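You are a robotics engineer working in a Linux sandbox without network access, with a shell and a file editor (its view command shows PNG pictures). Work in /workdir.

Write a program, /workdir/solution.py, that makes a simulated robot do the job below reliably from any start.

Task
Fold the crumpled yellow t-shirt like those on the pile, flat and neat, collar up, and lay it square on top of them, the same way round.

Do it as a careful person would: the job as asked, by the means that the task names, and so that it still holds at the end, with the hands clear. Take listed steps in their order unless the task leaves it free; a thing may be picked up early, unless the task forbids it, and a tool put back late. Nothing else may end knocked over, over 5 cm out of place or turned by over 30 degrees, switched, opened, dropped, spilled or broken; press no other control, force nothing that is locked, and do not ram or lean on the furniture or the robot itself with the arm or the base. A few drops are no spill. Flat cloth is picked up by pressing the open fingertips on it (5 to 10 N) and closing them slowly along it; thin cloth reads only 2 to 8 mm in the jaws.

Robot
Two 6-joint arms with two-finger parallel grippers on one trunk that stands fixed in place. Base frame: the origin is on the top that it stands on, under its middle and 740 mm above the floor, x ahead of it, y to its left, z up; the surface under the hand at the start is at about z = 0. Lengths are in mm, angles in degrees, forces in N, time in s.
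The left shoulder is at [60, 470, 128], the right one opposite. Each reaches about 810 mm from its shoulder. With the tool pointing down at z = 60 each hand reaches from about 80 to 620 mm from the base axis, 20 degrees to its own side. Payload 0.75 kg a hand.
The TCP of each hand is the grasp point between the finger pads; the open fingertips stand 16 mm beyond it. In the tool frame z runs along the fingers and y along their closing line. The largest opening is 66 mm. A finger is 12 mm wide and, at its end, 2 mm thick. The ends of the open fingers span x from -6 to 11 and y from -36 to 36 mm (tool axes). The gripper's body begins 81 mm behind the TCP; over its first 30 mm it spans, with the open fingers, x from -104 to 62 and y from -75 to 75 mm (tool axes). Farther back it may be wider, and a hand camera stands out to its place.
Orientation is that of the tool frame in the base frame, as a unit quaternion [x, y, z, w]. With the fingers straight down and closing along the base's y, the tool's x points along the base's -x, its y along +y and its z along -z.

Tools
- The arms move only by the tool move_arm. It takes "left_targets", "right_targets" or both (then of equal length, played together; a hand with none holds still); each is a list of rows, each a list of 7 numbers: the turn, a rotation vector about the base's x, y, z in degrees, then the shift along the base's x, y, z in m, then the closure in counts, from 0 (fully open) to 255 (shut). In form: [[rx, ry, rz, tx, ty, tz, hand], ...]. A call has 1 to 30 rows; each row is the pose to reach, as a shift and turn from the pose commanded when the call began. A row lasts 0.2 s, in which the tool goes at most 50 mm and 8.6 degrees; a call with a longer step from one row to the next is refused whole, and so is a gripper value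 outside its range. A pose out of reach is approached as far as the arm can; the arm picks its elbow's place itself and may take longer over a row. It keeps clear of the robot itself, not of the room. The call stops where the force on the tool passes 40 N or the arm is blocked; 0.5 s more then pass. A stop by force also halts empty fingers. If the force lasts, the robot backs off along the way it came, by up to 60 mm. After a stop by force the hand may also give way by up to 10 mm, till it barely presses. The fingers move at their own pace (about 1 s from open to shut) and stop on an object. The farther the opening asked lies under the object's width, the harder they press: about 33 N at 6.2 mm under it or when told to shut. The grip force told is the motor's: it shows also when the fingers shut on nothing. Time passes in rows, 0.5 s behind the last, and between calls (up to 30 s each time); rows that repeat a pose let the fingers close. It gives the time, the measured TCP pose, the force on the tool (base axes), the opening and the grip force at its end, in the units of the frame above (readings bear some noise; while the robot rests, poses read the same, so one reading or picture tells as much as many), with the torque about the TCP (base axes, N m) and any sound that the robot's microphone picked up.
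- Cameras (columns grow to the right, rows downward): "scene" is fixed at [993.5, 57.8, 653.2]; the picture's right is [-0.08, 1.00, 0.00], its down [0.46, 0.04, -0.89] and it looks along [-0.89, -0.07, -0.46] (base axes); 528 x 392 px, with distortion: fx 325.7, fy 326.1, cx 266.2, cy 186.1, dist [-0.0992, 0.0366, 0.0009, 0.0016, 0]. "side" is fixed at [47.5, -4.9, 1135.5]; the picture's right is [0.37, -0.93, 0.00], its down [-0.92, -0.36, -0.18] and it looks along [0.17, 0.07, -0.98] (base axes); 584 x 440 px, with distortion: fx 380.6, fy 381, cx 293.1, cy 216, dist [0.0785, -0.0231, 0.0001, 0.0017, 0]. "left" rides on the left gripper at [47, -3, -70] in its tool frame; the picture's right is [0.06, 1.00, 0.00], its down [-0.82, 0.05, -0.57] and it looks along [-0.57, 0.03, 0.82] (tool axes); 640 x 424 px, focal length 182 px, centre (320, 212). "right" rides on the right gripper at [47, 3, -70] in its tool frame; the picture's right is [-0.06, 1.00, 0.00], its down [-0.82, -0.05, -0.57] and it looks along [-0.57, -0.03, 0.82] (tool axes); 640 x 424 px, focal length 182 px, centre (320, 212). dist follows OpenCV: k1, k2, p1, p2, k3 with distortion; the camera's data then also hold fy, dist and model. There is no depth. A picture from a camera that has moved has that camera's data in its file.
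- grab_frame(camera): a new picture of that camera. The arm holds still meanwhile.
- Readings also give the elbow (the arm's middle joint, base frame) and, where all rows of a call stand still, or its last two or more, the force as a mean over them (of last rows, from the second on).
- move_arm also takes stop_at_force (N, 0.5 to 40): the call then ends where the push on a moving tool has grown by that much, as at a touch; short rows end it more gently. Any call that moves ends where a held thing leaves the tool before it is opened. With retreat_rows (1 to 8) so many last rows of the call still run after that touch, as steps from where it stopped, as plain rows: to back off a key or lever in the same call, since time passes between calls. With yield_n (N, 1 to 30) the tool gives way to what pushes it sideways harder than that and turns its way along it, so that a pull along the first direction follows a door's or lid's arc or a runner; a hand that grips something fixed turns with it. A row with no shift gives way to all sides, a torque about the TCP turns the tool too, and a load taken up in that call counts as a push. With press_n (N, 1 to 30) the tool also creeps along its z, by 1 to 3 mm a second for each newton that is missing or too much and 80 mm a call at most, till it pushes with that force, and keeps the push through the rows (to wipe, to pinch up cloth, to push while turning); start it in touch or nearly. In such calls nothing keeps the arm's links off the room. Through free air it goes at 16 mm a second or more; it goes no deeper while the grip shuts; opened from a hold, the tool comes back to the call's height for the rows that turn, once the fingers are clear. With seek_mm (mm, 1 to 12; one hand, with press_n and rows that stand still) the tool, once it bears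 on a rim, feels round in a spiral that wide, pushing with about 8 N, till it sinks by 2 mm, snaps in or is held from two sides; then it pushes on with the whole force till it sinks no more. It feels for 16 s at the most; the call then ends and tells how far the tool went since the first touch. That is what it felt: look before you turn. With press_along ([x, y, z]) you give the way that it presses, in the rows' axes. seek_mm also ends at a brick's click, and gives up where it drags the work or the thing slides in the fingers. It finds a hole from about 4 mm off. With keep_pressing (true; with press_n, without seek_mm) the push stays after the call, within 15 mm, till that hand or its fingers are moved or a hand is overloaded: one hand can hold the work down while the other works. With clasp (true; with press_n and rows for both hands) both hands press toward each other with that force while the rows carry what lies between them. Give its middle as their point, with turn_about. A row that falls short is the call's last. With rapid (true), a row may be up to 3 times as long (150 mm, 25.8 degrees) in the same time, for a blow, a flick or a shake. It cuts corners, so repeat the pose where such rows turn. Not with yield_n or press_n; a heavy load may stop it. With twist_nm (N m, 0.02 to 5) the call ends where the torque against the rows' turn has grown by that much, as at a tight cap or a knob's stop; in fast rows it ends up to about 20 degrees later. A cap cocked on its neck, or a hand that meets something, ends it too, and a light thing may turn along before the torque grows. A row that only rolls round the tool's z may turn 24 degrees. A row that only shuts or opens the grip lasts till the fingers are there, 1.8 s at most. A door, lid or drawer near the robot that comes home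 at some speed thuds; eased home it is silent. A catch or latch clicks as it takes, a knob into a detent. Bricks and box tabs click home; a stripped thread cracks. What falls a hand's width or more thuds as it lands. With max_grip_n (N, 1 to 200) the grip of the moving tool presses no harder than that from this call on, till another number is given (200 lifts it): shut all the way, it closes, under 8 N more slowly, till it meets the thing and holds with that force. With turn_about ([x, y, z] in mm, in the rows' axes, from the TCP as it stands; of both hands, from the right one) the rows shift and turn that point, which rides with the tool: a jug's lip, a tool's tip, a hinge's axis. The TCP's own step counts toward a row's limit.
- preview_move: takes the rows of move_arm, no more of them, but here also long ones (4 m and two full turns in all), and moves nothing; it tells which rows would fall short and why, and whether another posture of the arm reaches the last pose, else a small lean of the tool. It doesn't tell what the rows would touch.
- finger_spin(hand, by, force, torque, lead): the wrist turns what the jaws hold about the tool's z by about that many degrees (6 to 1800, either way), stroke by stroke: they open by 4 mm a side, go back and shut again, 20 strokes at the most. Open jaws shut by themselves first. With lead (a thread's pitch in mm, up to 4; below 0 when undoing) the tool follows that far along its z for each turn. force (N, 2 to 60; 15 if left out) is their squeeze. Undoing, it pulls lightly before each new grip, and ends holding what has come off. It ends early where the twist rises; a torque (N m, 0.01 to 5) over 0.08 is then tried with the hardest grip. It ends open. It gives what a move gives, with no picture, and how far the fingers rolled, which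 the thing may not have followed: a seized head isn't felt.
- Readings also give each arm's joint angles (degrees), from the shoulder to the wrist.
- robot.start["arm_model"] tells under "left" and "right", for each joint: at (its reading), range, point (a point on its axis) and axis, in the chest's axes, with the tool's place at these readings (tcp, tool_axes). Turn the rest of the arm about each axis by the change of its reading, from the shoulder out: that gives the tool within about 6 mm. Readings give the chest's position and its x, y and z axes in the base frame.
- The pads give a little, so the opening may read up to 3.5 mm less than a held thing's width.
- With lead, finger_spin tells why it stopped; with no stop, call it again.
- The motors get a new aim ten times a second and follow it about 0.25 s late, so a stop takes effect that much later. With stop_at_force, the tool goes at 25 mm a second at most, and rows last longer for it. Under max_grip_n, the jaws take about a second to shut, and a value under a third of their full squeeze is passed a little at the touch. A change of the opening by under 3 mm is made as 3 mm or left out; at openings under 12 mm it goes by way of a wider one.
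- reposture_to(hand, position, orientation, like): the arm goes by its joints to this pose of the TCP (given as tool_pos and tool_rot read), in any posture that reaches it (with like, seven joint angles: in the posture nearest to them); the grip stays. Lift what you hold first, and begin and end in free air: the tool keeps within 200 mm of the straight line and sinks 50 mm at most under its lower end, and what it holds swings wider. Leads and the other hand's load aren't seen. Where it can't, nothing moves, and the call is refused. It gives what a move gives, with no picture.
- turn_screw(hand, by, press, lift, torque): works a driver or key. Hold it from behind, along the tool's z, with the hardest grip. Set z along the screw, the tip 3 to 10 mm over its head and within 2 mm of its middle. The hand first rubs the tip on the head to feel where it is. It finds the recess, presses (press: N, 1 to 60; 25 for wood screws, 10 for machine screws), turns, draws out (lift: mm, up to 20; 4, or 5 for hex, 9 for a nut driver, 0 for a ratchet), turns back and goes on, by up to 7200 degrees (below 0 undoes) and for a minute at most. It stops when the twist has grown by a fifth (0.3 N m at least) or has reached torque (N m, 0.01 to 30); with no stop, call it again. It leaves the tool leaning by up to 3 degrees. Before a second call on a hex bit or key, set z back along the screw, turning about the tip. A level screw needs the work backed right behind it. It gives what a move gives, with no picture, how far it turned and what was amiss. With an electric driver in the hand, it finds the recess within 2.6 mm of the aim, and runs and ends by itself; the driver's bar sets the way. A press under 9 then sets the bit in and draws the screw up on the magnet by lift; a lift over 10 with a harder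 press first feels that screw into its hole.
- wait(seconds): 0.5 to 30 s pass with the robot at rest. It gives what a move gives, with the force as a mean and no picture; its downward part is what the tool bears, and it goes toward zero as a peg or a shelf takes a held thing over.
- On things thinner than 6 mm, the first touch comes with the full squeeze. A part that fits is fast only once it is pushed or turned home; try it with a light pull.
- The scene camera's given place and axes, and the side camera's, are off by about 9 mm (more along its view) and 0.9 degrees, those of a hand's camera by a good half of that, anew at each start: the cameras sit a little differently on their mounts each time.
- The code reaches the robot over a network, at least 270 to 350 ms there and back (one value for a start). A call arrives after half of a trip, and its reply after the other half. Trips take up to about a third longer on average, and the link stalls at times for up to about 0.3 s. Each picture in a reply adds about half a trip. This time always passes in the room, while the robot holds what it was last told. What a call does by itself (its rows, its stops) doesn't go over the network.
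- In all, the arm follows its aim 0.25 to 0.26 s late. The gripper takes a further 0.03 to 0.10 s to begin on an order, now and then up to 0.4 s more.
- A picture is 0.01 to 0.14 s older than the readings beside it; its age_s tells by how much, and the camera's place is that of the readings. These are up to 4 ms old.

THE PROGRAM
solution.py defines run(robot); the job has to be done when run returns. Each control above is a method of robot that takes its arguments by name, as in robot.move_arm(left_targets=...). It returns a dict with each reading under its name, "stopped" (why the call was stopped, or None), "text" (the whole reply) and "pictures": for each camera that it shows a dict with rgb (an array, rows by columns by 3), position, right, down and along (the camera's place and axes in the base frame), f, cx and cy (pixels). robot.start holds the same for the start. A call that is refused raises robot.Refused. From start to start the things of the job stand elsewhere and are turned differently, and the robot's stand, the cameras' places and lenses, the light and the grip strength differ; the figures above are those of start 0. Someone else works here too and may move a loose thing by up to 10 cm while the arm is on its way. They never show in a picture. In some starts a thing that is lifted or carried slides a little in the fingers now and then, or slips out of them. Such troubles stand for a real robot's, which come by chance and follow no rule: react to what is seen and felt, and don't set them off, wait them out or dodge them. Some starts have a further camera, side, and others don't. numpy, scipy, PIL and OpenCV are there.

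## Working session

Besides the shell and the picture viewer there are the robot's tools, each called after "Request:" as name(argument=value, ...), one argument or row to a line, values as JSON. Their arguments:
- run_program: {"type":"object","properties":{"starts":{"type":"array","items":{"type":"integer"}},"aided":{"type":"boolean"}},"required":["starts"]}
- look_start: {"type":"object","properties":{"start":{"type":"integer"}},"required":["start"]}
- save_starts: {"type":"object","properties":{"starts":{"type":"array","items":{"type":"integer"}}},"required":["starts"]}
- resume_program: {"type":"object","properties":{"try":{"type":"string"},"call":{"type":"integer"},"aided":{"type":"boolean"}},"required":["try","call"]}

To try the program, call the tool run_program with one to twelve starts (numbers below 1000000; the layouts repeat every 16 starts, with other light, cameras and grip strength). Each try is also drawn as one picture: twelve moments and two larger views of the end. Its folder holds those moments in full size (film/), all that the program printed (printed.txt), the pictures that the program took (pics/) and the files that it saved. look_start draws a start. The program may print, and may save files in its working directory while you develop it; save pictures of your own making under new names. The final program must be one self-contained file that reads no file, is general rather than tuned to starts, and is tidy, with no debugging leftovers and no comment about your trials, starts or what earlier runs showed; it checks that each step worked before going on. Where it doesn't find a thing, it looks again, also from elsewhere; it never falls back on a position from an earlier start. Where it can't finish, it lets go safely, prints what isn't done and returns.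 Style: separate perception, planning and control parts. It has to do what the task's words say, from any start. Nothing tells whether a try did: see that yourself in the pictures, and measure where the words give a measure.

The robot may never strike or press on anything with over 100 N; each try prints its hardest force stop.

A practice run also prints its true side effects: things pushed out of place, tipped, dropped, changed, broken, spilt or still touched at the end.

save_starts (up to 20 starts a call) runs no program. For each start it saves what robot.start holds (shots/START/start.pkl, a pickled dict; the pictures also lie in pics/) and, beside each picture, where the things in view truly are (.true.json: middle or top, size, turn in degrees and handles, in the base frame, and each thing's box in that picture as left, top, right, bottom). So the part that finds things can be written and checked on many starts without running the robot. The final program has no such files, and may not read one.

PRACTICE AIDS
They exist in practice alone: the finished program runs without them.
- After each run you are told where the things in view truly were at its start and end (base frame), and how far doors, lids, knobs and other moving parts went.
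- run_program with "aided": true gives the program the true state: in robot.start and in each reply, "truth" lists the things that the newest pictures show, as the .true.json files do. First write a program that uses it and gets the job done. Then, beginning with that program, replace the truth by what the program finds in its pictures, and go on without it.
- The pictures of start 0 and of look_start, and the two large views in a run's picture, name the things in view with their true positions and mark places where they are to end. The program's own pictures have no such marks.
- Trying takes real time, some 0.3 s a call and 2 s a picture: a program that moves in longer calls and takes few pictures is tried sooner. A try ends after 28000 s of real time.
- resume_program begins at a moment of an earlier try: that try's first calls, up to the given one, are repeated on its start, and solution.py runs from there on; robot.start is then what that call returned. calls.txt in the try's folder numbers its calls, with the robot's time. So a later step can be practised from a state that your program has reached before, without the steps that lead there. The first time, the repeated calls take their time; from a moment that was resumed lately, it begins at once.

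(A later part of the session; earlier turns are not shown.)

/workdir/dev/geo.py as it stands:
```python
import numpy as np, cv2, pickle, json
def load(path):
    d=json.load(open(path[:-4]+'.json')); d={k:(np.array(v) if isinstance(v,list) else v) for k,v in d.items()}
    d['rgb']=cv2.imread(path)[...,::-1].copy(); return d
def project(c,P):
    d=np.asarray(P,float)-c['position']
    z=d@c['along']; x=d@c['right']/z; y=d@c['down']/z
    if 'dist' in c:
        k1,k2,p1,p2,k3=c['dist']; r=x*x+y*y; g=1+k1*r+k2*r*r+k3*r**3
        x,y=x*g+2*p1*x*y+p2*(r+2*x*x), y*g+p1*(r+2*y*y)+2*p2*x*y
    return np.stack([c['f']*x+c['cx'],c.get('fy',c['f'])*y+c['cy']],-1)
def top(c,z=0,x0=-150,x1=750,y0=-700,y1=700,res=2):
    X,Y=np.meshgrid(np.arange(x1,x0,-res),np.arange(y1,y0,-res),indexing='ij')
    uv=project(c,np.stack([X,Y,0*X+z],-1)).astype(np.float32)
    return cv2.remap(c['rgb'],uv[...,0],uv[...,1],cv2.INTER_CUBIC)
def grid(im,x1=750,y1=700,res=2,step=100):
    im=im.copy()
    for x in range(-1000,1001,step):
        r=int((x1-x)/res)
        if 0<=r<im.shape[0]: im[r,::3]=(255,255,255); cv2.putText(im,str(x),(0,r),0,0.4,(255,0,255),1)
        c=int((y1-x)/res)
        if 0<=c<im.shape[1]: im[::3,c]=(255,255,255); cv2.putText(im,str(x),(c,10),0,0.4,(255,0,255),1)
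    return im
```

```bash
cd /workdir; cat dev/wrap.py dev/seq.py dev/zoom.py dev/sc.py dev/stages.py dev/data.py; ls runs/010_start12 runs/010_start12/pics runs/009_start12/pics; cat runs/010_start12/log.txt
```

```text
"""Logging wrapper for development runs."""
import os, time, builtins, numpy as np, cv2
np.set_printoptions(precision=0, suppress=True, linewidth=220)
LOG = open('log.txt', 'w', buffering=1)
START = int(''.join(c for c in os.getcwd().split('start')[-1].split('_')[0] if c.isdigit()))
def log(*a): builtins.print(*a, file=LOG)
class Logged:
    def __init__(s, robot):
        s.robot = robot; s.start = robot.start; s.Refused = robot.Refused; s.n = 0; s.t = 0; s.truth = None; s.things = []; s.note(robot.start)
    def note(s, r):
        s.t = r.get('t', s.t); s.cpu = time.process_time()
        for t in r.get('truth', []):
            if 'yellow' in t['name']: s.truth = t
        s.things = r.get('truth', s.things)
    def move_arm(s, **kw):
        t = time.time(); cpu = time.process_time()-s.cpu; r = s.robot.move_arm(**kw); s.n += 1; s.note(r)
        log('  #%d t=%.1f real=%.0f cpu=%.1f' % (s.n, s.t, time.time()-t, cpu), *[f"| {h[0]} {np.array(r[h+'_tool_pos'])} F{np.array(r[h+'_wrist_force'])} w{r[h+'_gripper_width']}" for h in ('left', 'right') if h+'_targets' in kw], r['stopped'] or '')
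        return r
    def grab_frame(s, camera):
        r = s.robot.grab_frame(camera=camera); s.n += 1; s.note(r)
        if s.truth and camera == 'side': log('  #%d pic' % s.n, np.array(s.truth['own_corners']).round().astype(int).tolist(), s.truth['neck'], s.truth['lies_open'], s.truth['top_z'])
        return r
    def __getattr__(s, k):
        def f(**kw):
            r = getattr(s.robot, k)(**kw); s.n += 1; s.note(r); return r
        return f
def px(p): return np.round((np.array((380, 650))-1-(np.asarray(p, float)[..., :2]-(-100., -620.))/2)[..., ::-1]).astype(np.int32)
def draw(robot, rgb, name, lines=(), dots=()):
    im = np.ascontiguousarray(rgb[::-1, ::-1].astype(np.uint8))
    for l, c in zip(lines, [(255, 0, 255), (0, 255, 255), (0, 255, 0), (255, 255, 255)]*3): cv2.polylines(im, [px(l)], True, c, 1)
    for d in dots: cv2.circle(im, tuple(map(int, px(d))), 4, (0, 255, 0), 1)
    t = robot.truth
    if t:
        for k, q in zip(['H1', 'H2', 'S1', 'S2', 'N'], t['own_corners']+[t['neck']]):
            u = tuple(map(int, px(q))); cv2.circle(im, u, 2, (255, 0, 0), -1); cv2.putText(im, k, u, 0, .4, (0, 0, 255), 1)
    cv2.imwrite(f'v{robot.n:03d}_{name}.png', im[..., ::-1])
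import sys, glob, cv2, numpy as np
# seq.py out run starts... : one row of annotated top views per start
out, run = sys.argv[1:3]; rows=[]; W=int(sys.argv[3]); cols=1600//W
for s in sys.argv[4:]:
    ims=[]
    for f in sorted(glob.glob(f'/workdir/runs/{run}_start{s}/v*.png') if run!='m' else glob.glob(f'/workdir/mock/m_start{s}/v*.png')):
        if 'heap' in f: continue
        im=cv2.imread(f)[10:340,50:520]; im=cv2.resize(im,(W,W*33//47),interpolation=cv2.INTER_AREA); cv2.putText(im,s+' '+f.split('/')[-1][1:-4],(2,im.shape[0]-4),0,.4,(255,255,255),1); ims.append(im)
    ims+=[0*ims[0]]*(-len(ims)%cols)
    rows+=[np.hstack(ims[i:i+cols]) for i in range(0,len(ims),cols)]
cv2.imwrite(out,np.vstack(rows))
import sys, glob, os; sys.path.insert(0,'/workdir/dev')
import geo
from lib import *
# zoom.py out cols x0,x1,y0,y1,res,z  run:start:call ...
out, cols = sys.argv[1], int(sys.argv[2]); x0,x1,y0,y1,res,z = map(float, sys.argv[3].split(',')); ims=[]
for a in sys.argv[4:]:
    r,s,c = a.split(':'); d=f'/workdir/runs/{r}_start{s}/pics'; fs=sorted(glob.glob(d+'/*_side.png'))
    p0=geo.load(fs[1]); cam=Camera(p0); cam.calibrate(p0['rgb']); p=geo.load(fs[int(c)] if c[0] in '-+' else f'{d}/{int(c):03d}_side.png')
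    X,Y=np.meshgrid(np.arange(x1,x0,-res),np.arange(y1,y0,-res),indexing='ij'); uv=cam.project(np.dstack([X,Y,0*X+z])).astype(np.float32)
    im=cv2.remap(p['rgb'],uv[...,0],uv[...,1],cv2.INTER_CUBIC)
    for g in range(-600,700,50):
        if x0<g<x1: im[int((x1-g)/res),::6]=255; cv2.putText(im,str(g),(0,int((x1-g)/res)),0,.3,(0,0,0))
        if y0<g<y1: im[::6,int((y1-g)/res)]=255; cv2.putText(im,str(g),(int((y1-g)/res),8),0,.3,(0,0,0))
    cv2.putText(im,a,(30,im.shape[0]-4),0,.45,(255,255,255)); ims.append(im)
ims+=[0*ims[0]]*(-len(ims)%cols)
cv2.imwrite(out,np.vstack([np.hstack(ims[i:i+cols]) for i in range(0,len(ims),cols)])[...,::-1])
import sys, glob; sys.path.insert(0,'/workdir/dev')
import geo, cv2, numpy as np
# sc.py out cols size  run:start:index:x,y,z,halfwidth
out, cols, S = sys.argv[1], int(sys.argv[2]), int(sys.argv[3]); ims=[]
for a in sys.argv[4:]:
    r,s,c,q=a.split(':'); q=np.array(list(map(float,q.split(',')))); f=sorted(glob.glob(f'/workdir/runs/{r}_start{s}/pics/*_scene.png'))[int(c)]; p=geo.load(f)
    u=geo.project(p,q[:3]); h=q[3]*p['f']/((q[:3]-p['position'])@p['along']); k=S/2/h
    im=cv2.warpAffine(p['rgb'],np.array([[k,0,S/2-k*u[0]],[0,k,S*3/8-k*u[1]]]),(S,S*3//4),flags=cv2.INTER_CUBIC); cv2.putText(im,f'{s} {f[-13:-10]} {p["position"].round()}',(2,12),0,.4,(255,255,255)); ims.append(im)
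ims+=[0*ims[0]]*(-len(ims)%cols)
cv2.imwrite(out,np.vstack([np.hstack(ims[i:i+cols]) for i in range(0,len(ims),cols)])[...,::-1])
import sys,re,ast,numpy as np
np.set_printoptions(precision=0, suppress=True, linewidth=220)
for a in sys.argv[1:]:
    r,s=a.split(':'); L=open(f'/workdir/runs/{r}_start{s}/log.txt').read().split('\n'); print('==',a); fr=None; rows=[]
    for i,l in enumerate(L):
        m=re.search(r'pic (\[\[.*?\]\]) (\[.*?\]) (\S+) (\S+)',l)
        if m: rows.append((L[i+1].split()[1],np.array(ast.literal_eval(m.group(1))+[ast.literal_eval(m.group(2))]),m.group(4)))
        m=re.match(r'(FLAT|STRIP) \[\s*(\S+)\s+(\S+)\s*\] (\S+)',l)
        if m: rows[-1]+=((np.array([float(m.group(2)),float(m.group(3))]),np.radians(float(m.group(4)))),)
    for row in rows:
        if len(row)>3: fr=row[3]
        if row[0]=='pile': fr=(np.array([135,-251.]),0)
        if fr is None: continue
        B=np.array([[-np.sin(fr[1]),np.cos(fr[1])],[np.cos(fr[1]),np.sin(fr[1])]]); print(f'{row[0]:6}',*[f'{n}{np.r_[B@(p[:2]-fr[0]),p[2]]}' for n,p in zip(['H1','H2','S1','S2','N'],row[1])],'top',row[2])
import sys, glob, re, ast; sys.path.insert(0,'/workdir/dev')
import geo
from lib import *
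np.set_printoptions(precision=0, suppress=True, linewidth=220)
def looks(runs):
    for d in sorted(sum([glob.glob(f'/workdir/runs/{r}_start*') for r in runs], [])):
        fs=sorted(glob.glob(d+'/pics/*_side.png'))[1:]; L=open(d+'/log.txt').read().split('\n')
        T=[(ast.literal_eval(re.search(r'pic (\[\[.*?\]\])',l).group(1)), L[i+1].split()[1]) for i,l in enumerate(L) if ' pic ' in l]
        p=geo.load(fs[0]); cam=Camera(p); cam.calibrate(p['rgb'])
        for k,(f,(t,name)) in enumerate(zip(fs,T)):
            yield f"{d[-12:].split('/')[-1].replace('_start',':')}:+{k+1}", name, cam, geo.load(f)['rgb'], np.array(t,float)
runs/009_start12/pics:
000_left.json
000_left.png
000_right.json
000_right.png
000_scene.json
000_scene.png
000_side.json
000_side.png
002_side.json
002_side.png
009_side.json
009_side.png
016_side.json
016_side.png
024_side.json
024_side.png
034_side.json
034_side.png
040_scene.json
040_scene.png
042_left.json
042_left.png
043_right.json
043_right.png
047_side.json
047_side.png
053_scene.json
053_scene.png
055_left.json
055_left.png
056_right.json
056_right.png
060_side.json
060_side.png
061_scene.json
061_scene.png
065_left.json
065_left.png
066_right.json
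066_right.png
068_scene.json
068_scene.png
070_scene.json
070_scene.png
071_left.json
071_left.png
072_right.json
072_right.png
075_side.json
075_side.png
076_scene.json
076_scene.png

runs/010_start12:
calls.txt
film
film.png
log.txt
pics
printed.txt
solution.py
v001_strip.png
v017_pile.png

runs/010_start12/pics:
062_side.json
062_side.png
063_side.json
063_side.png
068_left.json
068_left.png
069_right.json
069_right.png
072_left.json
072_left.png
073_right.json
073_right.png
076_scene.json
076_scene.png
078_scene.json
078_scene.png
081_side.json
081_side.png
082_scene.json
082_scene.png
  #1 pic [[66, 105, 2], [141, 4, 14], [429, 142, 1], [418, 146, 6]] [499.0, 162.0, 2.0] 0.48 42.0
LOOK strip area 702
  #2 t=130.6 real=7 cpu=1.1 | l [268. 152.  50.] F[ 1. -0.  2.] w54.1 | r [308.  50.  44.] F[0. 2. 4.] w54.5 
hover (array([ 2., -3.,  9.]), [0.7, -0.3, 1.9], 54.1) (array([ 4., -4.,  2.]), [0.1, 1.5, 3.6], 54.5)
  #3 t=132.3 real=14 cpu=0.1 | l [265. 156.  27.] F[-3.  3.  2.] w54.1 | r [308.  53.  28.] F[ 1. -1.  6.] w54.5 
z2 (array([-2.,  2.,  4.]), [-2.9, 2.7, 2.1], 54.1) (array([ 4., -2.,  7.]), [0.9, -0.7, 5.8], 54.5)
  #4 t=134.0 real=14 cpu=0.0 | l [267. 152.  23.] F[-2.  4. 11.] w53.8 | r [308.  53.  28.] F[-1. -2.  9.] w54.5 
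pressed (array([-1., -2., -0.]), [-2.1, 4.4, 10.8], 53.8) (array([ 4., -1.,  6.]), [-0.7, -1.6, 8.6], 54.5)
t: 134.0
left_tool_pos: [266.6, 152.2, 23.0]
left_tool_rot: [0.539, 0.782, -0.207, 0.234]
left_wrist_force: [-2.1, 4.4, 10.8]
left_mean force: [-2.74, 3.21, 5.78]
left_torque: [0.09, -0.09, -0.13]
left_gripper_width: 53.8
left_finger_force: 0.1
left_joint angles: [48.7, 5.2, 0.0, 137.1, 74.7, 16.5, -90.0]
left_elbow: [117.0, 405.1, 421.1]
right_tool_pos: [308.1, 53.3, 27.7]
right_tool_rot: [0.758, -0.57, -0.257, -0.188]
right_wrist_force: [-0.7, -1.6, 8.6]
right_mean force: [0.61, -0.77, 7.64]
right_torque: [-0.16, 0.19, 0.14]
right_gripper_width: 54.5
right_finger_force: 0.1
right_joint angles: [55.2, 38.0, 0.0, 79.9, 41.7, 45.2, -76.6]
right_elbow: [192.1, -280.1, 327.7]
left joints allow a turn about the tool's z of: [80.0, -260.0]
right joints allow a turn about the tool's z of: [250.0, -90.0]
chest position: [-0.1, 0.0, 128.1]
chest axes: [[1.0, 0.0, 0.0002], [0.0, 1.0, 0.0001], [-0.0002, -0.0001, 1.0]]
  #7 t=143.5 real=84 cpu=0.0 | l [271. 152.  22.] F[-1.  2.  8.] w4.6 | r [306.  56.  28.] F[-2. -3.  9.] w7.6 
shut (array([ 4., -2., -1.]), [-0.7, 1.5, 8.3], 4.6) (array([2., 1., 6.]), [-1.9, -2.9, 9.4], 7.6)
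t: 143.5
left_tool_pos: [271.1, 152.5, 22.3]
left_tool_rot: [0.536, 0.784, -0.206, 0.235]
left_wrist_force: [-0.7, 1.5, 8.3]
left_mean force: [-0.73, 1.83, 8.41]
left_torque: [-0.01, -0.1, 0.15]
left_gripper_width: 4.6
left_finger_force: 33.1
left_joint angles: [48.2, 5.6, 0.0, 136.7, 74.6, 16.4, -89.9]
left_elbow: [119.1, 404.1, 421.1]
right_tool_pos: [305.8, 55.6, 27.6]
right_tool_rot: [0.762, -0.564, -0.257, -0.19]
right_wrist_force: [-1.9, -2.9, 9.4]
right_mean force: [-1.43, -1.96, 8.84]
right_torque: [0.03, -0.05, -0.02]
right_gripper_width: 7.6
right_finger_force: 12.2
right_joint angles: [55.6, 38.1, 0.0, 80.0, 42.0, 44.9, -77.4]
right_elbow: [191.3, -278.8, 327.1]
left joints allow a turn about the tool's z of: [80.0, -260.0]
right joints allow a turn about the tool's z of: [250.0, -90.0]
chest position: [-0.1, 0.0, 128.1]
chest axes: [[1.0, 0.0, 0.0002], [0.0, 1.0, 0.0001], [-0.0002, -0.0001, 1.0]]
  #10 t=145.9 real=14 cpu=0.0 | l [264. 156.  66.] F[-0. -0. -3.] w4.3 | r [303.  50.  56.] F[ 0.  2. -4.] w7.3 
up (array([ -2.,   2., -14.]), [-0.4, -0.5, -3.0], 4.3) (array([ -1.,  -5., -24.]), [0.3, 1.8, -4.0], 7.3)
t: 145.9
left_tool_pos: [263.6, 156.4, 65.7]
left_tool_rot: [0.533, 0.788, -0.179, 0.252]
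left_wrist_force: [-0.4, -0.5, -3.0]
left_torque: [-0.06, -0.21, 0.08]
left_gripper_width: 4.3
left_finger_force: 32.5
left_joint angles: [51.6, -3.6, 0.0, 136.4, 39.7, 16.2, -51.9]
left_elbow: [85.1, 437.9, 430.9]
right_tool_pos: [302.9, 50.0, 55.6]
right_tool_rot: [0.764, -0.57, -0.253, -0.165]
right_wrist_force: [0.3, 1.8, -4.0]
right_torque: [0.09, -0.03, -0.08]
right_gripper_width: 7.3
right_finger_force: 11.3
right_joint angles: [55.6, 35.7, 0.0, 77.4, 37.0, 51.1, -70.7]
right_elbow: [186.1, -286.0, 336.9]
left joints allow a turn about the tool's z of: [120.0, -230.0]
right joints allow a turn about the tool's z of: [240.0, -100.0]
chest position: [-0.1, 0.0, 128.1]
chest axes: [[1.0, 0.0, 0.0], [0.0, 1.0, 0.0], [0.0, 0.0, 1.0]]
  #11 t=148.4 real=26 cpu=0.1 | l [428. 170. 248.] F[-5.  2. -3.] w4.3 | r [467.  65. 249.] F[-5. -4. -2.] w6.9 
hang (array([ -0.,  -0., -11.]), [-5.0, 2.2, -3.0], 4.3) (array([ 6., -2., -9.]), [-4.6, -4.2, -1.5], 6.9)
  #13 t=152.3 real=35 cpu=0.1 | l [182.  74.  33.] F[-0. -1.  2.] w4.3 | r [220. -28.  33.] F[4. 4. 4.] w7.3 
  #15 t=155.6 real=24 cpu=0.0 | l [178.  75.  74.] F[-0.  0. -4.] w30.4 | r [216. -33.  73.] F[ 1.  0. -4.] w30.0 
  #16 t=158.7 real=4 cpu=0.2 | l [304. 534. 230.] F[-4. -1. -4.] w66.0 | r [ 301. -541.  231.] F[-2.  1. -3.] w65.7 
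  #17 pic [[334, 156, 10], [336, 31, 6], [355, 32, 1], [317, 128, 14]] [402.0, 72.0, 2.0] 0.29 46.0
LOOK pile area 415
```

```bash
cd /workdir; cat dev/mock.py; cat dev/cloth.py | head -120
```

```text
"""Mock robot on the local cloth model."""
import sys, os, pickle, json, time, numpy as np, cv2
sys.path.insert(0, '/workdir/dev')
from scipy.spatial.transform import Rotation as R
import cloth, geo, ctl
H = ('left', 'right')
def box(c, M, half):
    s = np.array([[i, j, k] for i in (-1, 1) for j in (-1, 1) for k in (-1, 1)])*half
    v = c + s@M.T
    return v[[[0,1,3],[0,3,2],[4,5,7],[4,7,6],[0,1,5],[0,5,4],[2,3,7],[2,7,6],[0,2,6],[0,6,4],[1,3,7],[1,7,5]]]
def link(a, b, w):
    z = (b-a)/np.linalg.norm(b-a); x = np.cross(z, [0.01, 0.02, 1]); x /= np.linalg.norm(x)
    return box((a+b)/2, np.c_[x, np.cross(z, x), z], [w, w, np.linalg.norm(b-a)/2])
class Mock:
    class Refused(Exception): pass
    def __init__(s, start, seed=0, flat=None, slip=0, true_camera=None, **kw):
        s.rng = np.random.default_rng(seed); s.c = cloth.Cloth(**kw); s.t = 0; s.slip = slip; s.calls = 0
        st = pickle.load(open(f'/workdir/shots/{start}/start.pkl', 'rb')); s.cams = st['pictures']; s.bg = {}; s.true = {}
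        y = [t for t in json.load(open(f'/workdir/shots/{start}/pics/000_side.true.json'))['things'] if 'yellow' in t['name']][0]
        for k in ('side', 'scene'):
            c = s.cams[k]; m = np.zeros(c['rgb'].shape[:2], np.uint8); a = np.linspace(0, 6.28, 30)
            hsv = cv2.cvtColor(c['rgb'], cv2.COLOR_RGB2HSV_FULL)
            cv2.fillConvexPoly(m, cv2.convexHull(np.vstack([geo.project(c, np.c_[y['centre'][0]+145*np.cos(a), y['centre'][1]+145*np.sin(a), 0*a+z]) for z in (0, 60)]).astype(np.int32)), 1)
            q = ((hsv[..., 1] > 100) & (hsv[..., 0] > 22) & (hsv[..., 0] < 45) & (m > 0)).astype(np.uint8); m[:] = 0
            if q.any(): cv2.fillConvexPoly(m, cv2.convexHull(cv2.findNonZero(q)), 1)
            s.bg[k] = cv2.inpaint(c['rgb'], cv2.dilate(m, np.ones((9, 9))), 5, cv2.INPAINT_TELEA)
            s.true[k] = true_camera(c) if true_camera else c
        s.cp = {h: np.array(st[h+'_tool_pos']) for h in H}; s.cr = {h: R.from_quat(st[h+'_tool_rot']) for h in H}
        s.p = dict(s.cp); s.r = dict(s.cr); s.cw = {h: 66. for h in H}; s.w = dict(s.cw); s.hold = {h: None for h in H}; s.F = {h: 0 for h in H}
        s.err = {h: np.r_[s.rng.normal(0, 2.5, 2), 0] for h in H}; s.tex = cloth.texture(); s.quiet = 0; s.frames = []
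        c = s.c; a = s.rng.uniform(0, 360)
        if flat is not None:
            x, yy, a, up = flat; uv = (c.uv-(0, 200))*(1 if up else -1, 1)
            c.X[:] = R.from_euler('z', a-90, degrees=True).apply(np.c_[uv, 0*uv[:, 0]+1.5])+(x, yy, 0)
        else:
            c.X[:] = R.from_euler('z', a, degrees=True).apply(np.c_[(c.uv-(0, 200))*(s.rng.choice([-1, 1]), 1), 0*c.uv[:, 0]+1.5])+(330, 150, 0)
            k = [s.rng.integers(len(c.X))]; p = c.X[k].copy(); top = np.array([[330, 150, 480]]); c.P[5] = 6
            for i in range(90): c.step(k, p+(top-p)*min(1, i/60))
            for i in range(70): c.step(k, top-[20*np.sin(i/6), 20*np.cos(i/9)-20, 400*i/70])
            for i in range(40): c.step()
            c.P[5] = 3; c.X[:, :2] += np.array(y['centre'][:2])+(40, 0)-c.X[:, :2].mean(0); c.V[:] = 0
        s.start = {**st, **s.reply(), 'pictures': {k: s.picture(k) for k in ('side', 'scene')}}
    def truth(s):
        k = s.c.X[s.c.keys].round().tolist()
        return [dict(name='yellow t-shirt', own_corners=k[:4], neck=k[4], lies_open=0, top_z=round(s.c.X[:, 2].max()))]
    def reply(s, stopped=None):
        d = dict(stopped=stopped, text='', t=round(s.t, 1), pictures={}, truth=s.truth())
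        for h in H:
            d.update({h+'_tool_pos': s.p[h].round(1).tolist(), h+'_tool_rot': s.r[h].as_quat().tolist(), h+'_wrist_force': [0, 0, round(s.F[h], 1)], h+'_gripper_width': round(s.w[h], 1), h+'_finger_force': 25*(s.cw[h] < 1)})
        return d
    def support(s, p):
        P = s.c.P; return P[14] if P[10] < p[0] < P[11] and P[12] < p[1] < P[13] else 0
    def tick(s):
        s.t += 0.02; idx = []; tg = []; X = s.c.X; near = False; lost = None
        for h in H:
            s.p[h] = s.p[h]+(s.cp[h]-s.p[h])*0.13; s.r[h] = R.from_rotvec((s.cr[h]*s.r[h].inv()).as_rotvec()*0.13)*s.r[h]
            M = s.r[h].as_matrix(); tip = s.p[h]+16*M[:, 2]; low = tip[2]+min(11*M[2, 0], -6*M[2, 0])-abs(M[2, 1])*s.w[h]/2; fl = s.support(tip)
            loc = (X-s.p[h]-s.err[h])@M; G = s.hold[h]
            under = (np.hypot(*(X[:, :2]-tip[:2]).T) < 14) & (X[:, 2] < fl+30)
            fl += 0 if G or s.cw[h] < 1 else min(under.sum(), 6)*1.
            s.F[h] = max(0, fl-(s.cp[h][2]-s.p[h][2]+low))*2 if low < fl+0.5 else 0
            if low < fl: s.p[h] = s.p[h]+(0, 0, fl-low)
            w0 = s.w[h]; s.w[h] += np.clip(s.cw[h]-w0, -1.4, 1.4)
            if G is None and s.cw[h] < w0-0.5 and w0 > 15 and low < fl+4:
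                k = np.nonzero((abs(loc[:, 0]-2.5) < 13) & (abs(loc[:, 1]) < w0/2+4) & (loc[:, 2] > -25))[0]
                if len(k) and w0 > 15: G = s.hold[h] = dict(k=k, loc=loc[k], w0=w0, wmin=min(2+len(k)*0.5, 12), share=1.)
            if G and s.cw[h] > G['w0']*G['share']+4 and s.w[h] > G['wmin']+5: G = s.hold[h] = None
            if G and s.slip and s.w[h] < G['wmin']+1 and low > 80 and s.rng.random() < s.slip*0.02: G = s.hold[h] = None; lost = h
            if G:
                s.w[h] = max(s.w[h], G['wmin']); f = G['share'] = min(G['share'], s.w[h]/G['w0']); q = G['loc'].copy(); g = np.sqrt(1-f*f)
                up = np.maximum(G['w0']/2-abs(q[:, 1]), 0); lay = 16-q[:, 2]
                q[:, 1] = q[:, 1]*f+np.sign(q[:, 1])*g*(1+0.5*(lay-lay.min())); q[:, 2] -= up*g*0.9
                idx += list(G['k']); tg += list(s.p[h]+s.err[h]+q@M.T)
        if idx or s.quiet < 25:
            s.c.step(np.array(idx, int), np.array(tg)); s.quiet = 0 if idx else s.quiet+1 if np.percentile(abs(s.c.V), 97)/s.c.P[0] < 12 else 0
            if s.quiet == 25: s.c.V[:] = 0
        return lost
    def run_for(s, T):
        for _ in range(round(T/0.02)): s.tick()
    def move_arm(s, left_targets=None, right_targets=None, rapid=False, **kw):
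        s.calls += 1; rows = {h: np.array(v, float) for h, v in zip(H, (left_targets, right_targets)) if v is not None}; k = 3 if rapid else 1
        assert len({len(v) for v in rows.values()}) == 1 and all(1 <= len(v) <= 30 for v in rows.values())
        P = {}; Q = {}; W = {}
        for h, v in rows.items():
            P[h] = np.vstack([s.cp[h], s.cp[h]+1000*v[:, 3:6]]); Q[h] = [s.cr[h]]+[R.from_rotvec(a, degrees=True)*s.cr[h] for a in v[:, :3]]; W[h] = 66*(1-v[:, 6]/255)
            assert np.linalg.norm(np.diff(P[h], axis=0), axis=1).max() <= 50*k and 0 <= v[:, 6].min() and v[:, 6].max() <= 255
            assert max(np.degrees((a*b.inv()).magnitude()) for a, b in zip(Q[h], Q[h][1:])) <= 8.6*k
            for p, q in zip(P[h][1:], Q[h][1:]):
                d, j = ctl.ik(h, p, q)
                if d > 596 or j[1] > 69 or abs(j[4]) > 124 or abs(j[3]) > 110 or abs(j[5]) > 172: print('MOCK reach', h, p, d, j)
        s.run_for(0.16); stopped = None
        for i in range(len(next(iter(rows.values())))):
            for f in np.arange(1, 11)/10:
                for h in rows:
                    s.cp[h] = P[h][i]*(1-f)+P[h][i+1]*f; s.cr[h] = R.from_rotvec((Q[h][i+1]*Q[h][i].inv()).as_rotvec()*f)*Q[h][i]; s.cw[h] = W[h][i]
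                lost = s.tick()
                if lost: stopped = f'stopped in row {i} ({lost} hand): the held thing left the tool; the commanded pose is now the measured one'
            if all(np.allclose(P[h][i], P[h][i+1]) for h in rows):
                for _ in range(50):
                    if all(abs(s.w[h]-s.cw[h]) < 1 or (s.hold[h] and s.w[h] <= s.hold[h]['wmin']) for h in rows): break
                    s.tick()
            if s.hold['left'] and s.hold['right']:
                a, b = s.hold['left']['k'], s.hold['right']['k']
                ex = (np.linalg.norm(s.c.X[a][:, None]-s.c.X[b], axis=2)-np.linalg.norm(s.c.uv[a][:, None]-s.c.uv[b], axis=2)).max()
                if ex > 18: print('MOCK overstretch', round(ex))
            if stopped: break
        s.run_for(0.5)
        if stopped: s.cp = dict(s.p); s.cr = dict(s.r)
        r = s.reply(stopped); s.run_for(0.18); s.frames.append(s.film()); return r
    def wait(s, seconds): s.run_for(seconds); return s.reply()
    def scene_tris(s):
        out = []
        for h in H:
            M = s.r[h].as_matrix(); p = s.p[h]+s.err[h]; w = p-200*M[:, 2]; d, j = ctl.ik(h, s.p[h], s.r[h])
            out += [box(p+M@[2, y*(s.w[h]/2+4), -32], M, [7, 4, 48]) for y in (-1, 1)]+[box(p+M@[0, 0, -97], M, [25, 70, 16]), box(p+M@[-70, 0, -95], M, [25, 22, 16]), link(p-110*M[:, 2], w, 28)]
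            if j is not None:
                a, b = np.radians([j[0], j[1]+11.3]); e = ctl.SH[h]+306*np.array([np.sin(b)*np.cos(a), np.sin(b)*np.sin(a), np.cos(b)]); out += [link(e, w, 26), link(ctl.SH[h], e, 20)]
        return np.vstack(out)
    def render(s, c, bg):
        X, T = s.c.X, s.c.T; tri = np.vstack([X[T], s.scene_tris()]); hh, ww = bg.shape[:2]
        G = cloth.raster(np.concatenate([geo.project(c, tri)*2+0.5, ((tri-c['position'])@c['along'])[..., None]], -1), 2*ww, 2*hh)
        im = cv2.resize(bg, (2*ww, 2*hh)); k = G[..., 1].round().astype(int); im[k >= len(T)] = (52, 52, 54); m = (k >= 0) & (k < len(T))
        k = k[m]; b = np.c_[1-G[m][:, 2]-G[m][:, 3], G[m][:, 2:]]; uv = np.einsum('ij,ijk->ik', b, s.c.uv[T[k]])
        n = np.cross(X[T[:, 1]]-X[T[:, 0]], X[T[:, 2]]-X[T[:, 0]]); vn = 0*X
        for i in range(3): np.add.at(vn, T[:, i], n)
        vn /= np.linalg.norm(vn, axis=1)[:, None]; front = (n*(c['position']-X[T[:, 0]])).sum(1)[k] > 0
        N = np.einsum('ij,ijk->ik', b, vn[T[k]]); u, v = (uv[:, 0]+260).astype(int), uv[:, 1].astype(int).clip(0)
        col = np.where(front[:, None], s.tex[0][v, u], s.tex[1][v, u])*(0.55+0.45*abs(N[:, 2:]))
        z = np.zeros(m.shape, np.float32); z[m] = np.einsum('ij,ij->i', b, X[T[k], 2]); ao = 1-np.clip((cv2.GaussianBlur(z, (0, 0), 5)-z)*0.06, 0, 0.4)
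        im[m] = col; im = cv2.resize((im*ao[..., None]).astype(np.float32), (ww, hh), interpolation=cv2.INTER_AREA)
        return np.clip(cv2.GaussianBlur(im, (0, 0), 0.6)+s.rng.normal(0, 2, im.shape), 0, 255).astype(np.uint8)
    def film(s):
        c = dict(position=np.array([900., 40, 1000]), right=np.array([0, 1., 0]), down=np.array([0.83, 0, -0.558]), along=np.array([-0.558, 0, -0.83]), f=270, cx=160, cy=125)
        bg = np.full((220, 320, 3), 170, np.uint8); P = s.c.P
        cv2.fillPoly(bg, [geo.project(c, [[P[10], P[12], P[14]], [P[11], P[12], P[14]], [P[11], P[13], P[14]], [P[10], P[13], P[14]]]).astype(np.int32)], (190, 80, 70))
        im = s.render(c, bg); cv2.putText(im, '%d %.0fs x%d' % (s.calls, s.t, s.c.N[6]), (42, 34), 0, .45, (0, 0, 0)); return im
    def picture(s, k): return {**s.cams[k], 'rgb': s.render(s.true[k], s.bg[k])} if k in s.bg else s.cams[k]
    def grab_frame(s, camera): s.calls += 1; s.run_for(0.4); return dict(pictures={camera: s.picture(camera)}, truth=s.truth(), stopped=None, text='')
    def save_film(s, path, cols=6):
        f = [cv2.resize(a[20:200, 40:280], (200, 150), interpolation=cv2.INTER_AREA) for a in s.frames]; cols = 8; f += [0*f[0]]*(-len(f) % cols)
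        cv2.imwrite(path, np.vstack([np.hstack(f[i:i+cols]) for i in range(0, len(f), cols)])[..., ::-1])
if __name__ == '__main__':
    import runpy, traceback
    start = int(sys.argv[1]); kw = eval('dict(%s)' % (sys.argv[3] if len(sys.argv) > 3 else '')); d = f'/workdir/mock/m_start{start}'
    os.system(f'rm -rf {d}; mkdir -p {d}'); src = os.path.abspath(sys.argv[2]); os.chdir(d); t = time.time()
    m = Mock(start, **{'seed': start, **kw})
    try: runpy.run_path(src)['run'](m)
    except Exception: traceback.print_exc()
    m.save_film('film.png'); np.save('X.npy', m.c.X); print('mock', start, 'sim', round(m.t), 'real', round(time.time()-t))
"""Rough single-sheet cloth model (mm, s) used only to debug logic offline."""
import re, numpy as np, cv2
from scipy.spatial import Delaunay
from jit import compile_src
HALF = [(156,0),(157,243),(195,244),(242,318),(160,368),(50,424)]
OUTLINE = np.array(HALF + [(0,415)] + [(-u,v) for u,v in HALF[::-1]], float)
def vec(src):
    out = []
    for l in src.split('\n'):
        l = re.sub(r'dot\((\w+),(\w+)\)', r'(\1_0*\2_0+\1_1*\2_1+\1_2*\2_2)', l)
        out += [l.replace('@', '_%d' % c).replace('$', str(c)) for c in range(3)] if '@' in l or '$' in l else [l]
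    return '\n'.join(out)
DETECT = '''
    nc = 0
    for k in range(0, nt*3, 3):
        i1 = T[k]; i2 = T[k+1]; i3 = T[k+2]
        c@ = (X[i1+$]+X[i2+$]+X[i3+$])/3
        a@ = X[i2+$]-X[i1+$]
        b@ = X[i3+$]-X[i1+$]
        aa = dot(a,a); ab = dot(a,b); bb = dot(b,b); det = aa*bb-ab*ab+1e-9
        for i0 in range(0, nv*3, 3):
            q_0 = X[i0]-c_0; q_1 = X[i0+1]-c_1; q_2 = X[i0+2]-c_2
            if dot(q,q) > 560.0: continue
            if i0 == i1 or i0 == i2 or i0 == i3: continue
            if FL[i0] > 0.3 and FL[i1]+FL[i2]+FL[i3] > 0.3: continue
            p@ = X[i0+$]-X[i1+$]
            pa = dot(p,a); pb = dot(p,b)
            u = (bb*pa-ab*pb)/det; v = (aa*pb-ab*pa)/det
            if u < -0.15 or v < -0.15 or u+v > 1.15: continue
            u = max(u, 0.0); v = max(v, 0.0); s = max(u+v, 1.0); u = u/s; v = v/s
            d@ = p@-u*a@-v*b@
            l = sqrt(dot(d,d))+1e-9
            if l > gap or nc > 19000: continue
            j = nc*4; CI[j] = i0; CI[j+1] = i1; CI[j+2] = i2; CI[j+3] = i3
            CW[j] = 1.0; CW[j+1] = u+v-1; CW[j+2] = -u; CW[j+3] = -v
            CN[j+$] = d@/l
            nc += 1
    for k in range(0, ne*2, 2):
        i0 = ED[k]; i1 = ED[k+1]; j = k*2
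        EM[j+$] = (X[i0+$]+X[i1+$])*0.5
    for k in range(0, ne*2, 2):
        i0 = ED[k]; i1 = ED[k+1]; j = k*2
        c@ = EM[j+$]
        a@ = X[i1+$]-X[i0+$]
        aa = dot(a,a)
        for m in range(j+4, ne*4, 4):
            q_0 = EM[m]-c_0; q_1 = EM[m+1]-c_1; q_2 = EM[m+2]-c_2
            if dot(q,q) > 560.0: continue
            i2 = E4[m]; i3 = E4[m+1]
            if i0 == i2 or i0 == i3 or i1 == i2 or i1 == i3: continue
            if FL[i0]+FL[i1] > 0.3 and FL[i2]+FL[i3] > 0.3: continue
            b@ = X[i3+$]-X[i2+$]
            p@ = X[i0+$]-X[i2+$]
            ab = dot(a,b); bb = dot(b,b); pa = dot(p,a); pb = dot(p,b); det = aa*bb-ab*ab
            if det < 0.01*aa*bb: continue
            u = (ab*pb-bb*pa)/det; v = (aa*pb-ab*pa)/det
            if u < 0.0 or u > 1.0 or v < 0.0 or v > 1.0: continue
            d@ = p@+u*a@-v*b@
            l = sqrt(dot(d,d))+1e-9
            if l > gap or nc > 19000: continue
            j = nc*4; CI[j] = i0; CI[j+1] = i1; CI[j+2] = i2; CI[j+3] = i3
            CW[j] = 1-u; CW[j+1] = u; CW[j+2] = v-1; CW[j+3] = -v
            CN[j+$] = d@/l
            nc += 1
'''
STEP = vec('''
nv = N[0]; ne = N[1]; nt = N[2]; nb = N[3]
dt = P[0]; th = P[1]; gap = P[2]; fc = P[3]; ft = P[4]; damp = 1-P[5]*dt; comp = P[6]; kk = 0; bend = P[7]*dt*dt; visc = P[8]
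px0 = P[10]; px1 = P[11]; py0 = P[12]; py1 = P[13]; pz = P[14]
for i in range(0, nv*3, 3):
    FL[i] = FL[i]*0.7
nx = 0
for k in range(0, ne*2, 2):
    i0 = ED[k]; i1 = ED[k+1]; j = k*2
    EM[j+$] = (X[i0+$]+X[i1+$])*0.5
for k in range(0, nt*3, 3):
    i1 = T[k]; i2 = T[k+1]; i3 = T[k+2]
    c@ = (X[i1+$]+X[i2+$]+X[i3+$])/3
    a@ = X[i2+$]-X[i1+$]
    b@ = X[i3+$]-X[i1+$]
    aa = dot(a,a); ab = dot(a,b); bb = dot(b,b); det = aa*bb-ab*ab+1e-9
    e_0 = a_1*b_2-a_2*b_1; e_1 = a_2*b_0-a_0*b_2; e_2 = a_0*b_1-a_1*b_0
    for m in range(0, ne*4, 4):
        q_0 = EM[m]-c_0; q_1 = EM[m+1]-c_1; q_2 = EM[m+2]-c_2
        if dot(q,q) > 560.0: continue
        i0 = E4[m]; i = E4[m+1]
        if i0 == i1 or i0 == i2 or i0 == i3 or i == i1 or i == i2 or i == i3: continue
        p@ = X[i0+$]-X[i1+$]
        r@ = X[i+$]-X[i1+$]
        pa = dot(p,e); pb = dot(r,e)
        if pa*pb >= 0.0: continue
        s = pa/(pa-pb)
        p@ = p@+s*(r@-p@)
        pa = dot(p,a); pb = dot(p,b)
        u = (bb*pa-ab*pb)/det; v = (aa*pb-ab*pa)/det
        if u < 0.0 or v < 0.0 or u+v > 1.0: continue
        FL[i0] = 1.0; FL[i] = 1.0; FL[i1] = 1.0; FL[i2] = 1.0; FL[i3] = 1.0
        nx += 1
N[6] = nx
for it in range(N[4]):
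''' + DETECT + '''
    for isub in range(8):
        kk += 1; frac = kk/(8.0*N[4])
        for i in range(0, nv*3, 3):
            O[i+$] = X[i+$]
            X[i+$] += V[i+$]*damp
            X[i+2] -= 9810*dt*dt
        for k in range(0, nb*4, 4):
            i0 = B[k]; i1 = B[k+1]; i2 = B[k+2]; i3 = B[k+3]
            w0 = BW[k]; w1 = BW[k+1]; w2 = BW[k+2]; w3 = BW[k+3]
            d@ = bend*(w0*O[i0+$]+w1*O[i1+$]+w2*O[i2+$]+w3*O[i3+$]+visc*(w0*V[i0+$]+w1*V[i1+$]+w2*V[i2+$]+w3*V[i3+$]))
            X[i0+$] -= w0*d@
            X[i1+$] -= w1*d@
            X[i2+$] -= w2*d@
            X[i3+$] -= w3*d@
        for i in range(0, nv*3, 3):
            if W[i] < 0.5:
                X[i+$] = A0[i+$]+(A1[i+$]-A0[i+$])*frac
        for irep in range(2):
            for k in range(ne):
```

View /workdir/start0/pics/000_scene.png

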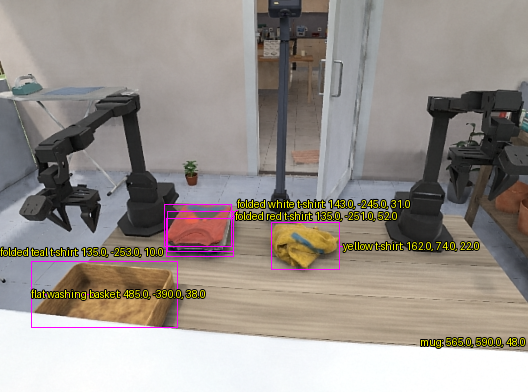

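```bash
cd /workdir; mkdir -p view; python3 dev/zoom.py view/a.png 3 40,580,-120,340,1.0,6 009:12:34 009:12:47 009:12:60 010:12:-1 009:6:-3 009:6:-2; python3 dev/sc.py view/b.png 3 520 010:12:0:430,110,130,200 010:12:1:300,60,30,200 010:12:2:300,60,20,200; python3 dev/stages.py 009:12 009:6 009:8 009:11 009:14
```

```text
== 009:12
hem    H1[146.  -5.   2.] H2[-133.    4.    2.] S1[-132.  262.    1.] S2[172. 271.   6.] N[ 12. 379.   2.] top 43.0
right  H1[140. -19.   2.] H2[-6.  8.  2.] S1[  4. 323.   1.] S2[169. 275.   1.] N[ -1. 385.   2.] top 47.0
strip  H1[ 83. -18.   2.] H2[-38.  16.  14.] S1[-13. 335.   1.] S2[ -5. 326.   6.] N[-19. 407.   2.] top 42.0
pile   H1[82. 68. 64.] H2[-67.   8.  67.] S1[-105.   65.   50.] S2[61. 48. 73.] N[-20. 121.  82.] top 113.0
== 009:6
hem    H1[147. -15.   4.] H2[-147.    4.    7.] S1[-166.  293.    1.] S2[157. 244.   1.] N[ 19. 374.   2.] top 30.0
right  H1[129. -29.   2.] H2[-28.   4.  12.] S1[-23. 325.   1.] S2[157. 246.   1.] N[ -1. 375.   2.] top 36.0
strip  H1[89. -7.  2.] H2[-14.  17.   8.] S1[-39. 344.   1.] S2[-17. 322.  22.] N[ -9. 407.   4.] top 41.0
end    H1[85. -4.  2.] H2[-22.  20.   9.] S1[-44. 335.   1.] S2[-21. 313.  22.] N[-18. 398.   2.] top 37.0
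== 009:8
hem    H1[149.  -3.   2.] H2[-148.    0.    2.] S1[-144.  283.    1.] S2[178. 253.   1.] N[ 20. 375.   2.] top 42.0
right  H1[142. -29.   2.] H2[-29.  -8.   2.] S1[-16. 331.   1.] S2[180. 253.   1.] N[  3. 376.   2.] top 42.0
strip  H1[104. -16.   5.] H2[-33.  21.   1.] S1[-26. 360.   1.] S2[-20. 327.  19.] N[  2. 414.   2.] top 34.0
end    H1[ 96. -13.   4.] H2[-37.  29.   2.] S1[-29. 354.   1.] S2[-21. 318.  17.] N[ -4. 405.   3.] top 30.0
== 009:11
hem    H1[150.   4.   2.] H2[-140.   12.    2.] S1[-159.  278.    1.] S2[131. 260.   1.] N[ 20. 364.   6.] top 46.0
right  H1[141. -11.   2.] H2[-34.  -3.   2.] S1[-39. 325.   1.] S2[126. 263.   1.] N[  3. 371.   2.] top 40.0
strip  H1[62. -2.  2.] H2[ 1. 15.  2.] S1[-31. 339.   1.] S2[ 21. 341.   1.] N[ 10. 397.   2.] top 55.0
pile   H1[383. 155.  17.] H2[281. 228.   7.] S1[207. 251.   1.] S2[317. 199.   7.] N[373. 248.   3.] top 56.0
== 009:14
hem    H1[163.   0.   3.] H2[-125.    7.    1.] S1[-156.  276.    1.] S2[153. 255.   1.] N[ 15. 381.   2.] top 47.0
right  H1[150. -13.   4.] H2[-39.  12.   2.] S1[-20. 334.   3.] S2[153. 255.   1.] N[  5. 380.   5.] top 42.0
strip  H1[39. -7.  2.] H2[-21.  29.   3.] S1[-22. 352.   1.] S2[ 60. 312.   1.] N[ 11. 407.   2.] top 42.0
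pile   H1[70. 77. 65.] H2[-94.  38.  58.] S1[-119.   76.   41.] S2[82. 82. 68.] N[ 10. 147.  77.] top 129.0
```

View /workdir/view/a.png

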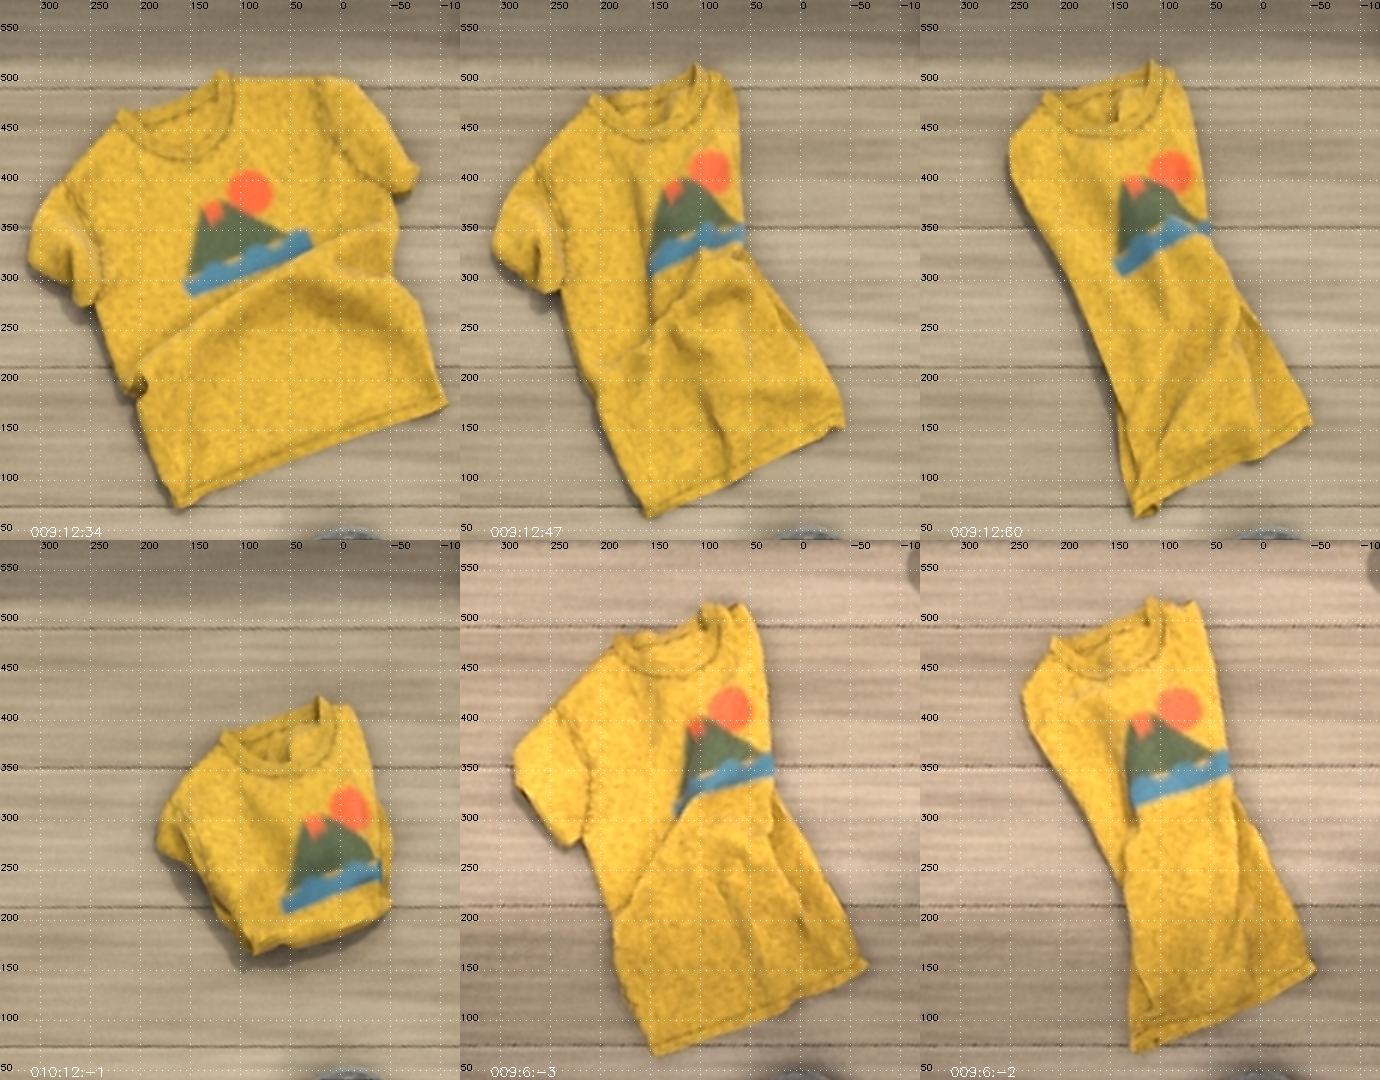

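View /workdir/view/b.png

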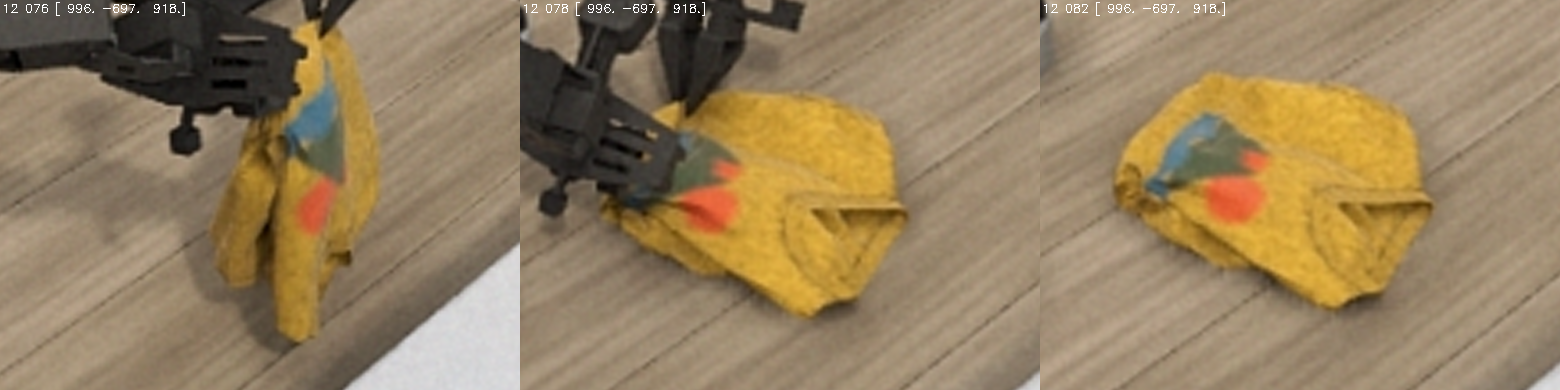

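```bash
cd /workdir; python3 dev/seq.py view/a.png 009 266 4 5 7 9 10 13 15 12; grep -h -A1 -E "stretch" runs/009_start{4,6,8,12}/log.txt | grep stretch | head -20
```

```text
  stretch 458 lag [ 5. -0. -2.] [ 1.  6. -8.] lean [ 5. -5.] [ 0. 10.]
  stretch 476 lag [ 2. -2. -0.] [ 1.  5. -9.] lean [ 5. -5.] [ 0. 10.]
  stretch 452 lag [ 2. -3.  0.] [  4.   7. -10.] lean [ 5. -5.] [ 0. 10.]
  stretch 463 lag [ 1. -1. -2.] [ 4.  5. -5.] lean [ 5. -5.] [ 0. 10.]
  stretch 273 lag [ 4. -2. -7.] [  2.   3. -10.] lean [ 30. -15.] [60. 60.]
  stretch 497 lag [ 1. -2. -1.] [ 4.  5. -3.] lean [10.  0.] [ 0. 10.]
  stretch 441 lag [ 3. -3. -1.] [ 4.  7. -8.] lean [ 5. -5.] [ 0. 10.]
  stretch 283 lag [ 7. -4. -8.] [ 2.  2. -9.] lean [ 30. -10.] [60. 60.]
  stretch 491 lag [ 5. -3.  3.] [-1.  4. -4.] lean [ 5. -5.] [ 0. 10.]
  stretch 447 lag [-1.  0.  4.] [ 2.  8. -8.] lean [ 5. -5.] [ 0. 10.]
  stretch 275 lag [ 4. -2. -5.] [ 5.  3. -9.] lean [ 25. -20.] [60. 60.]
```

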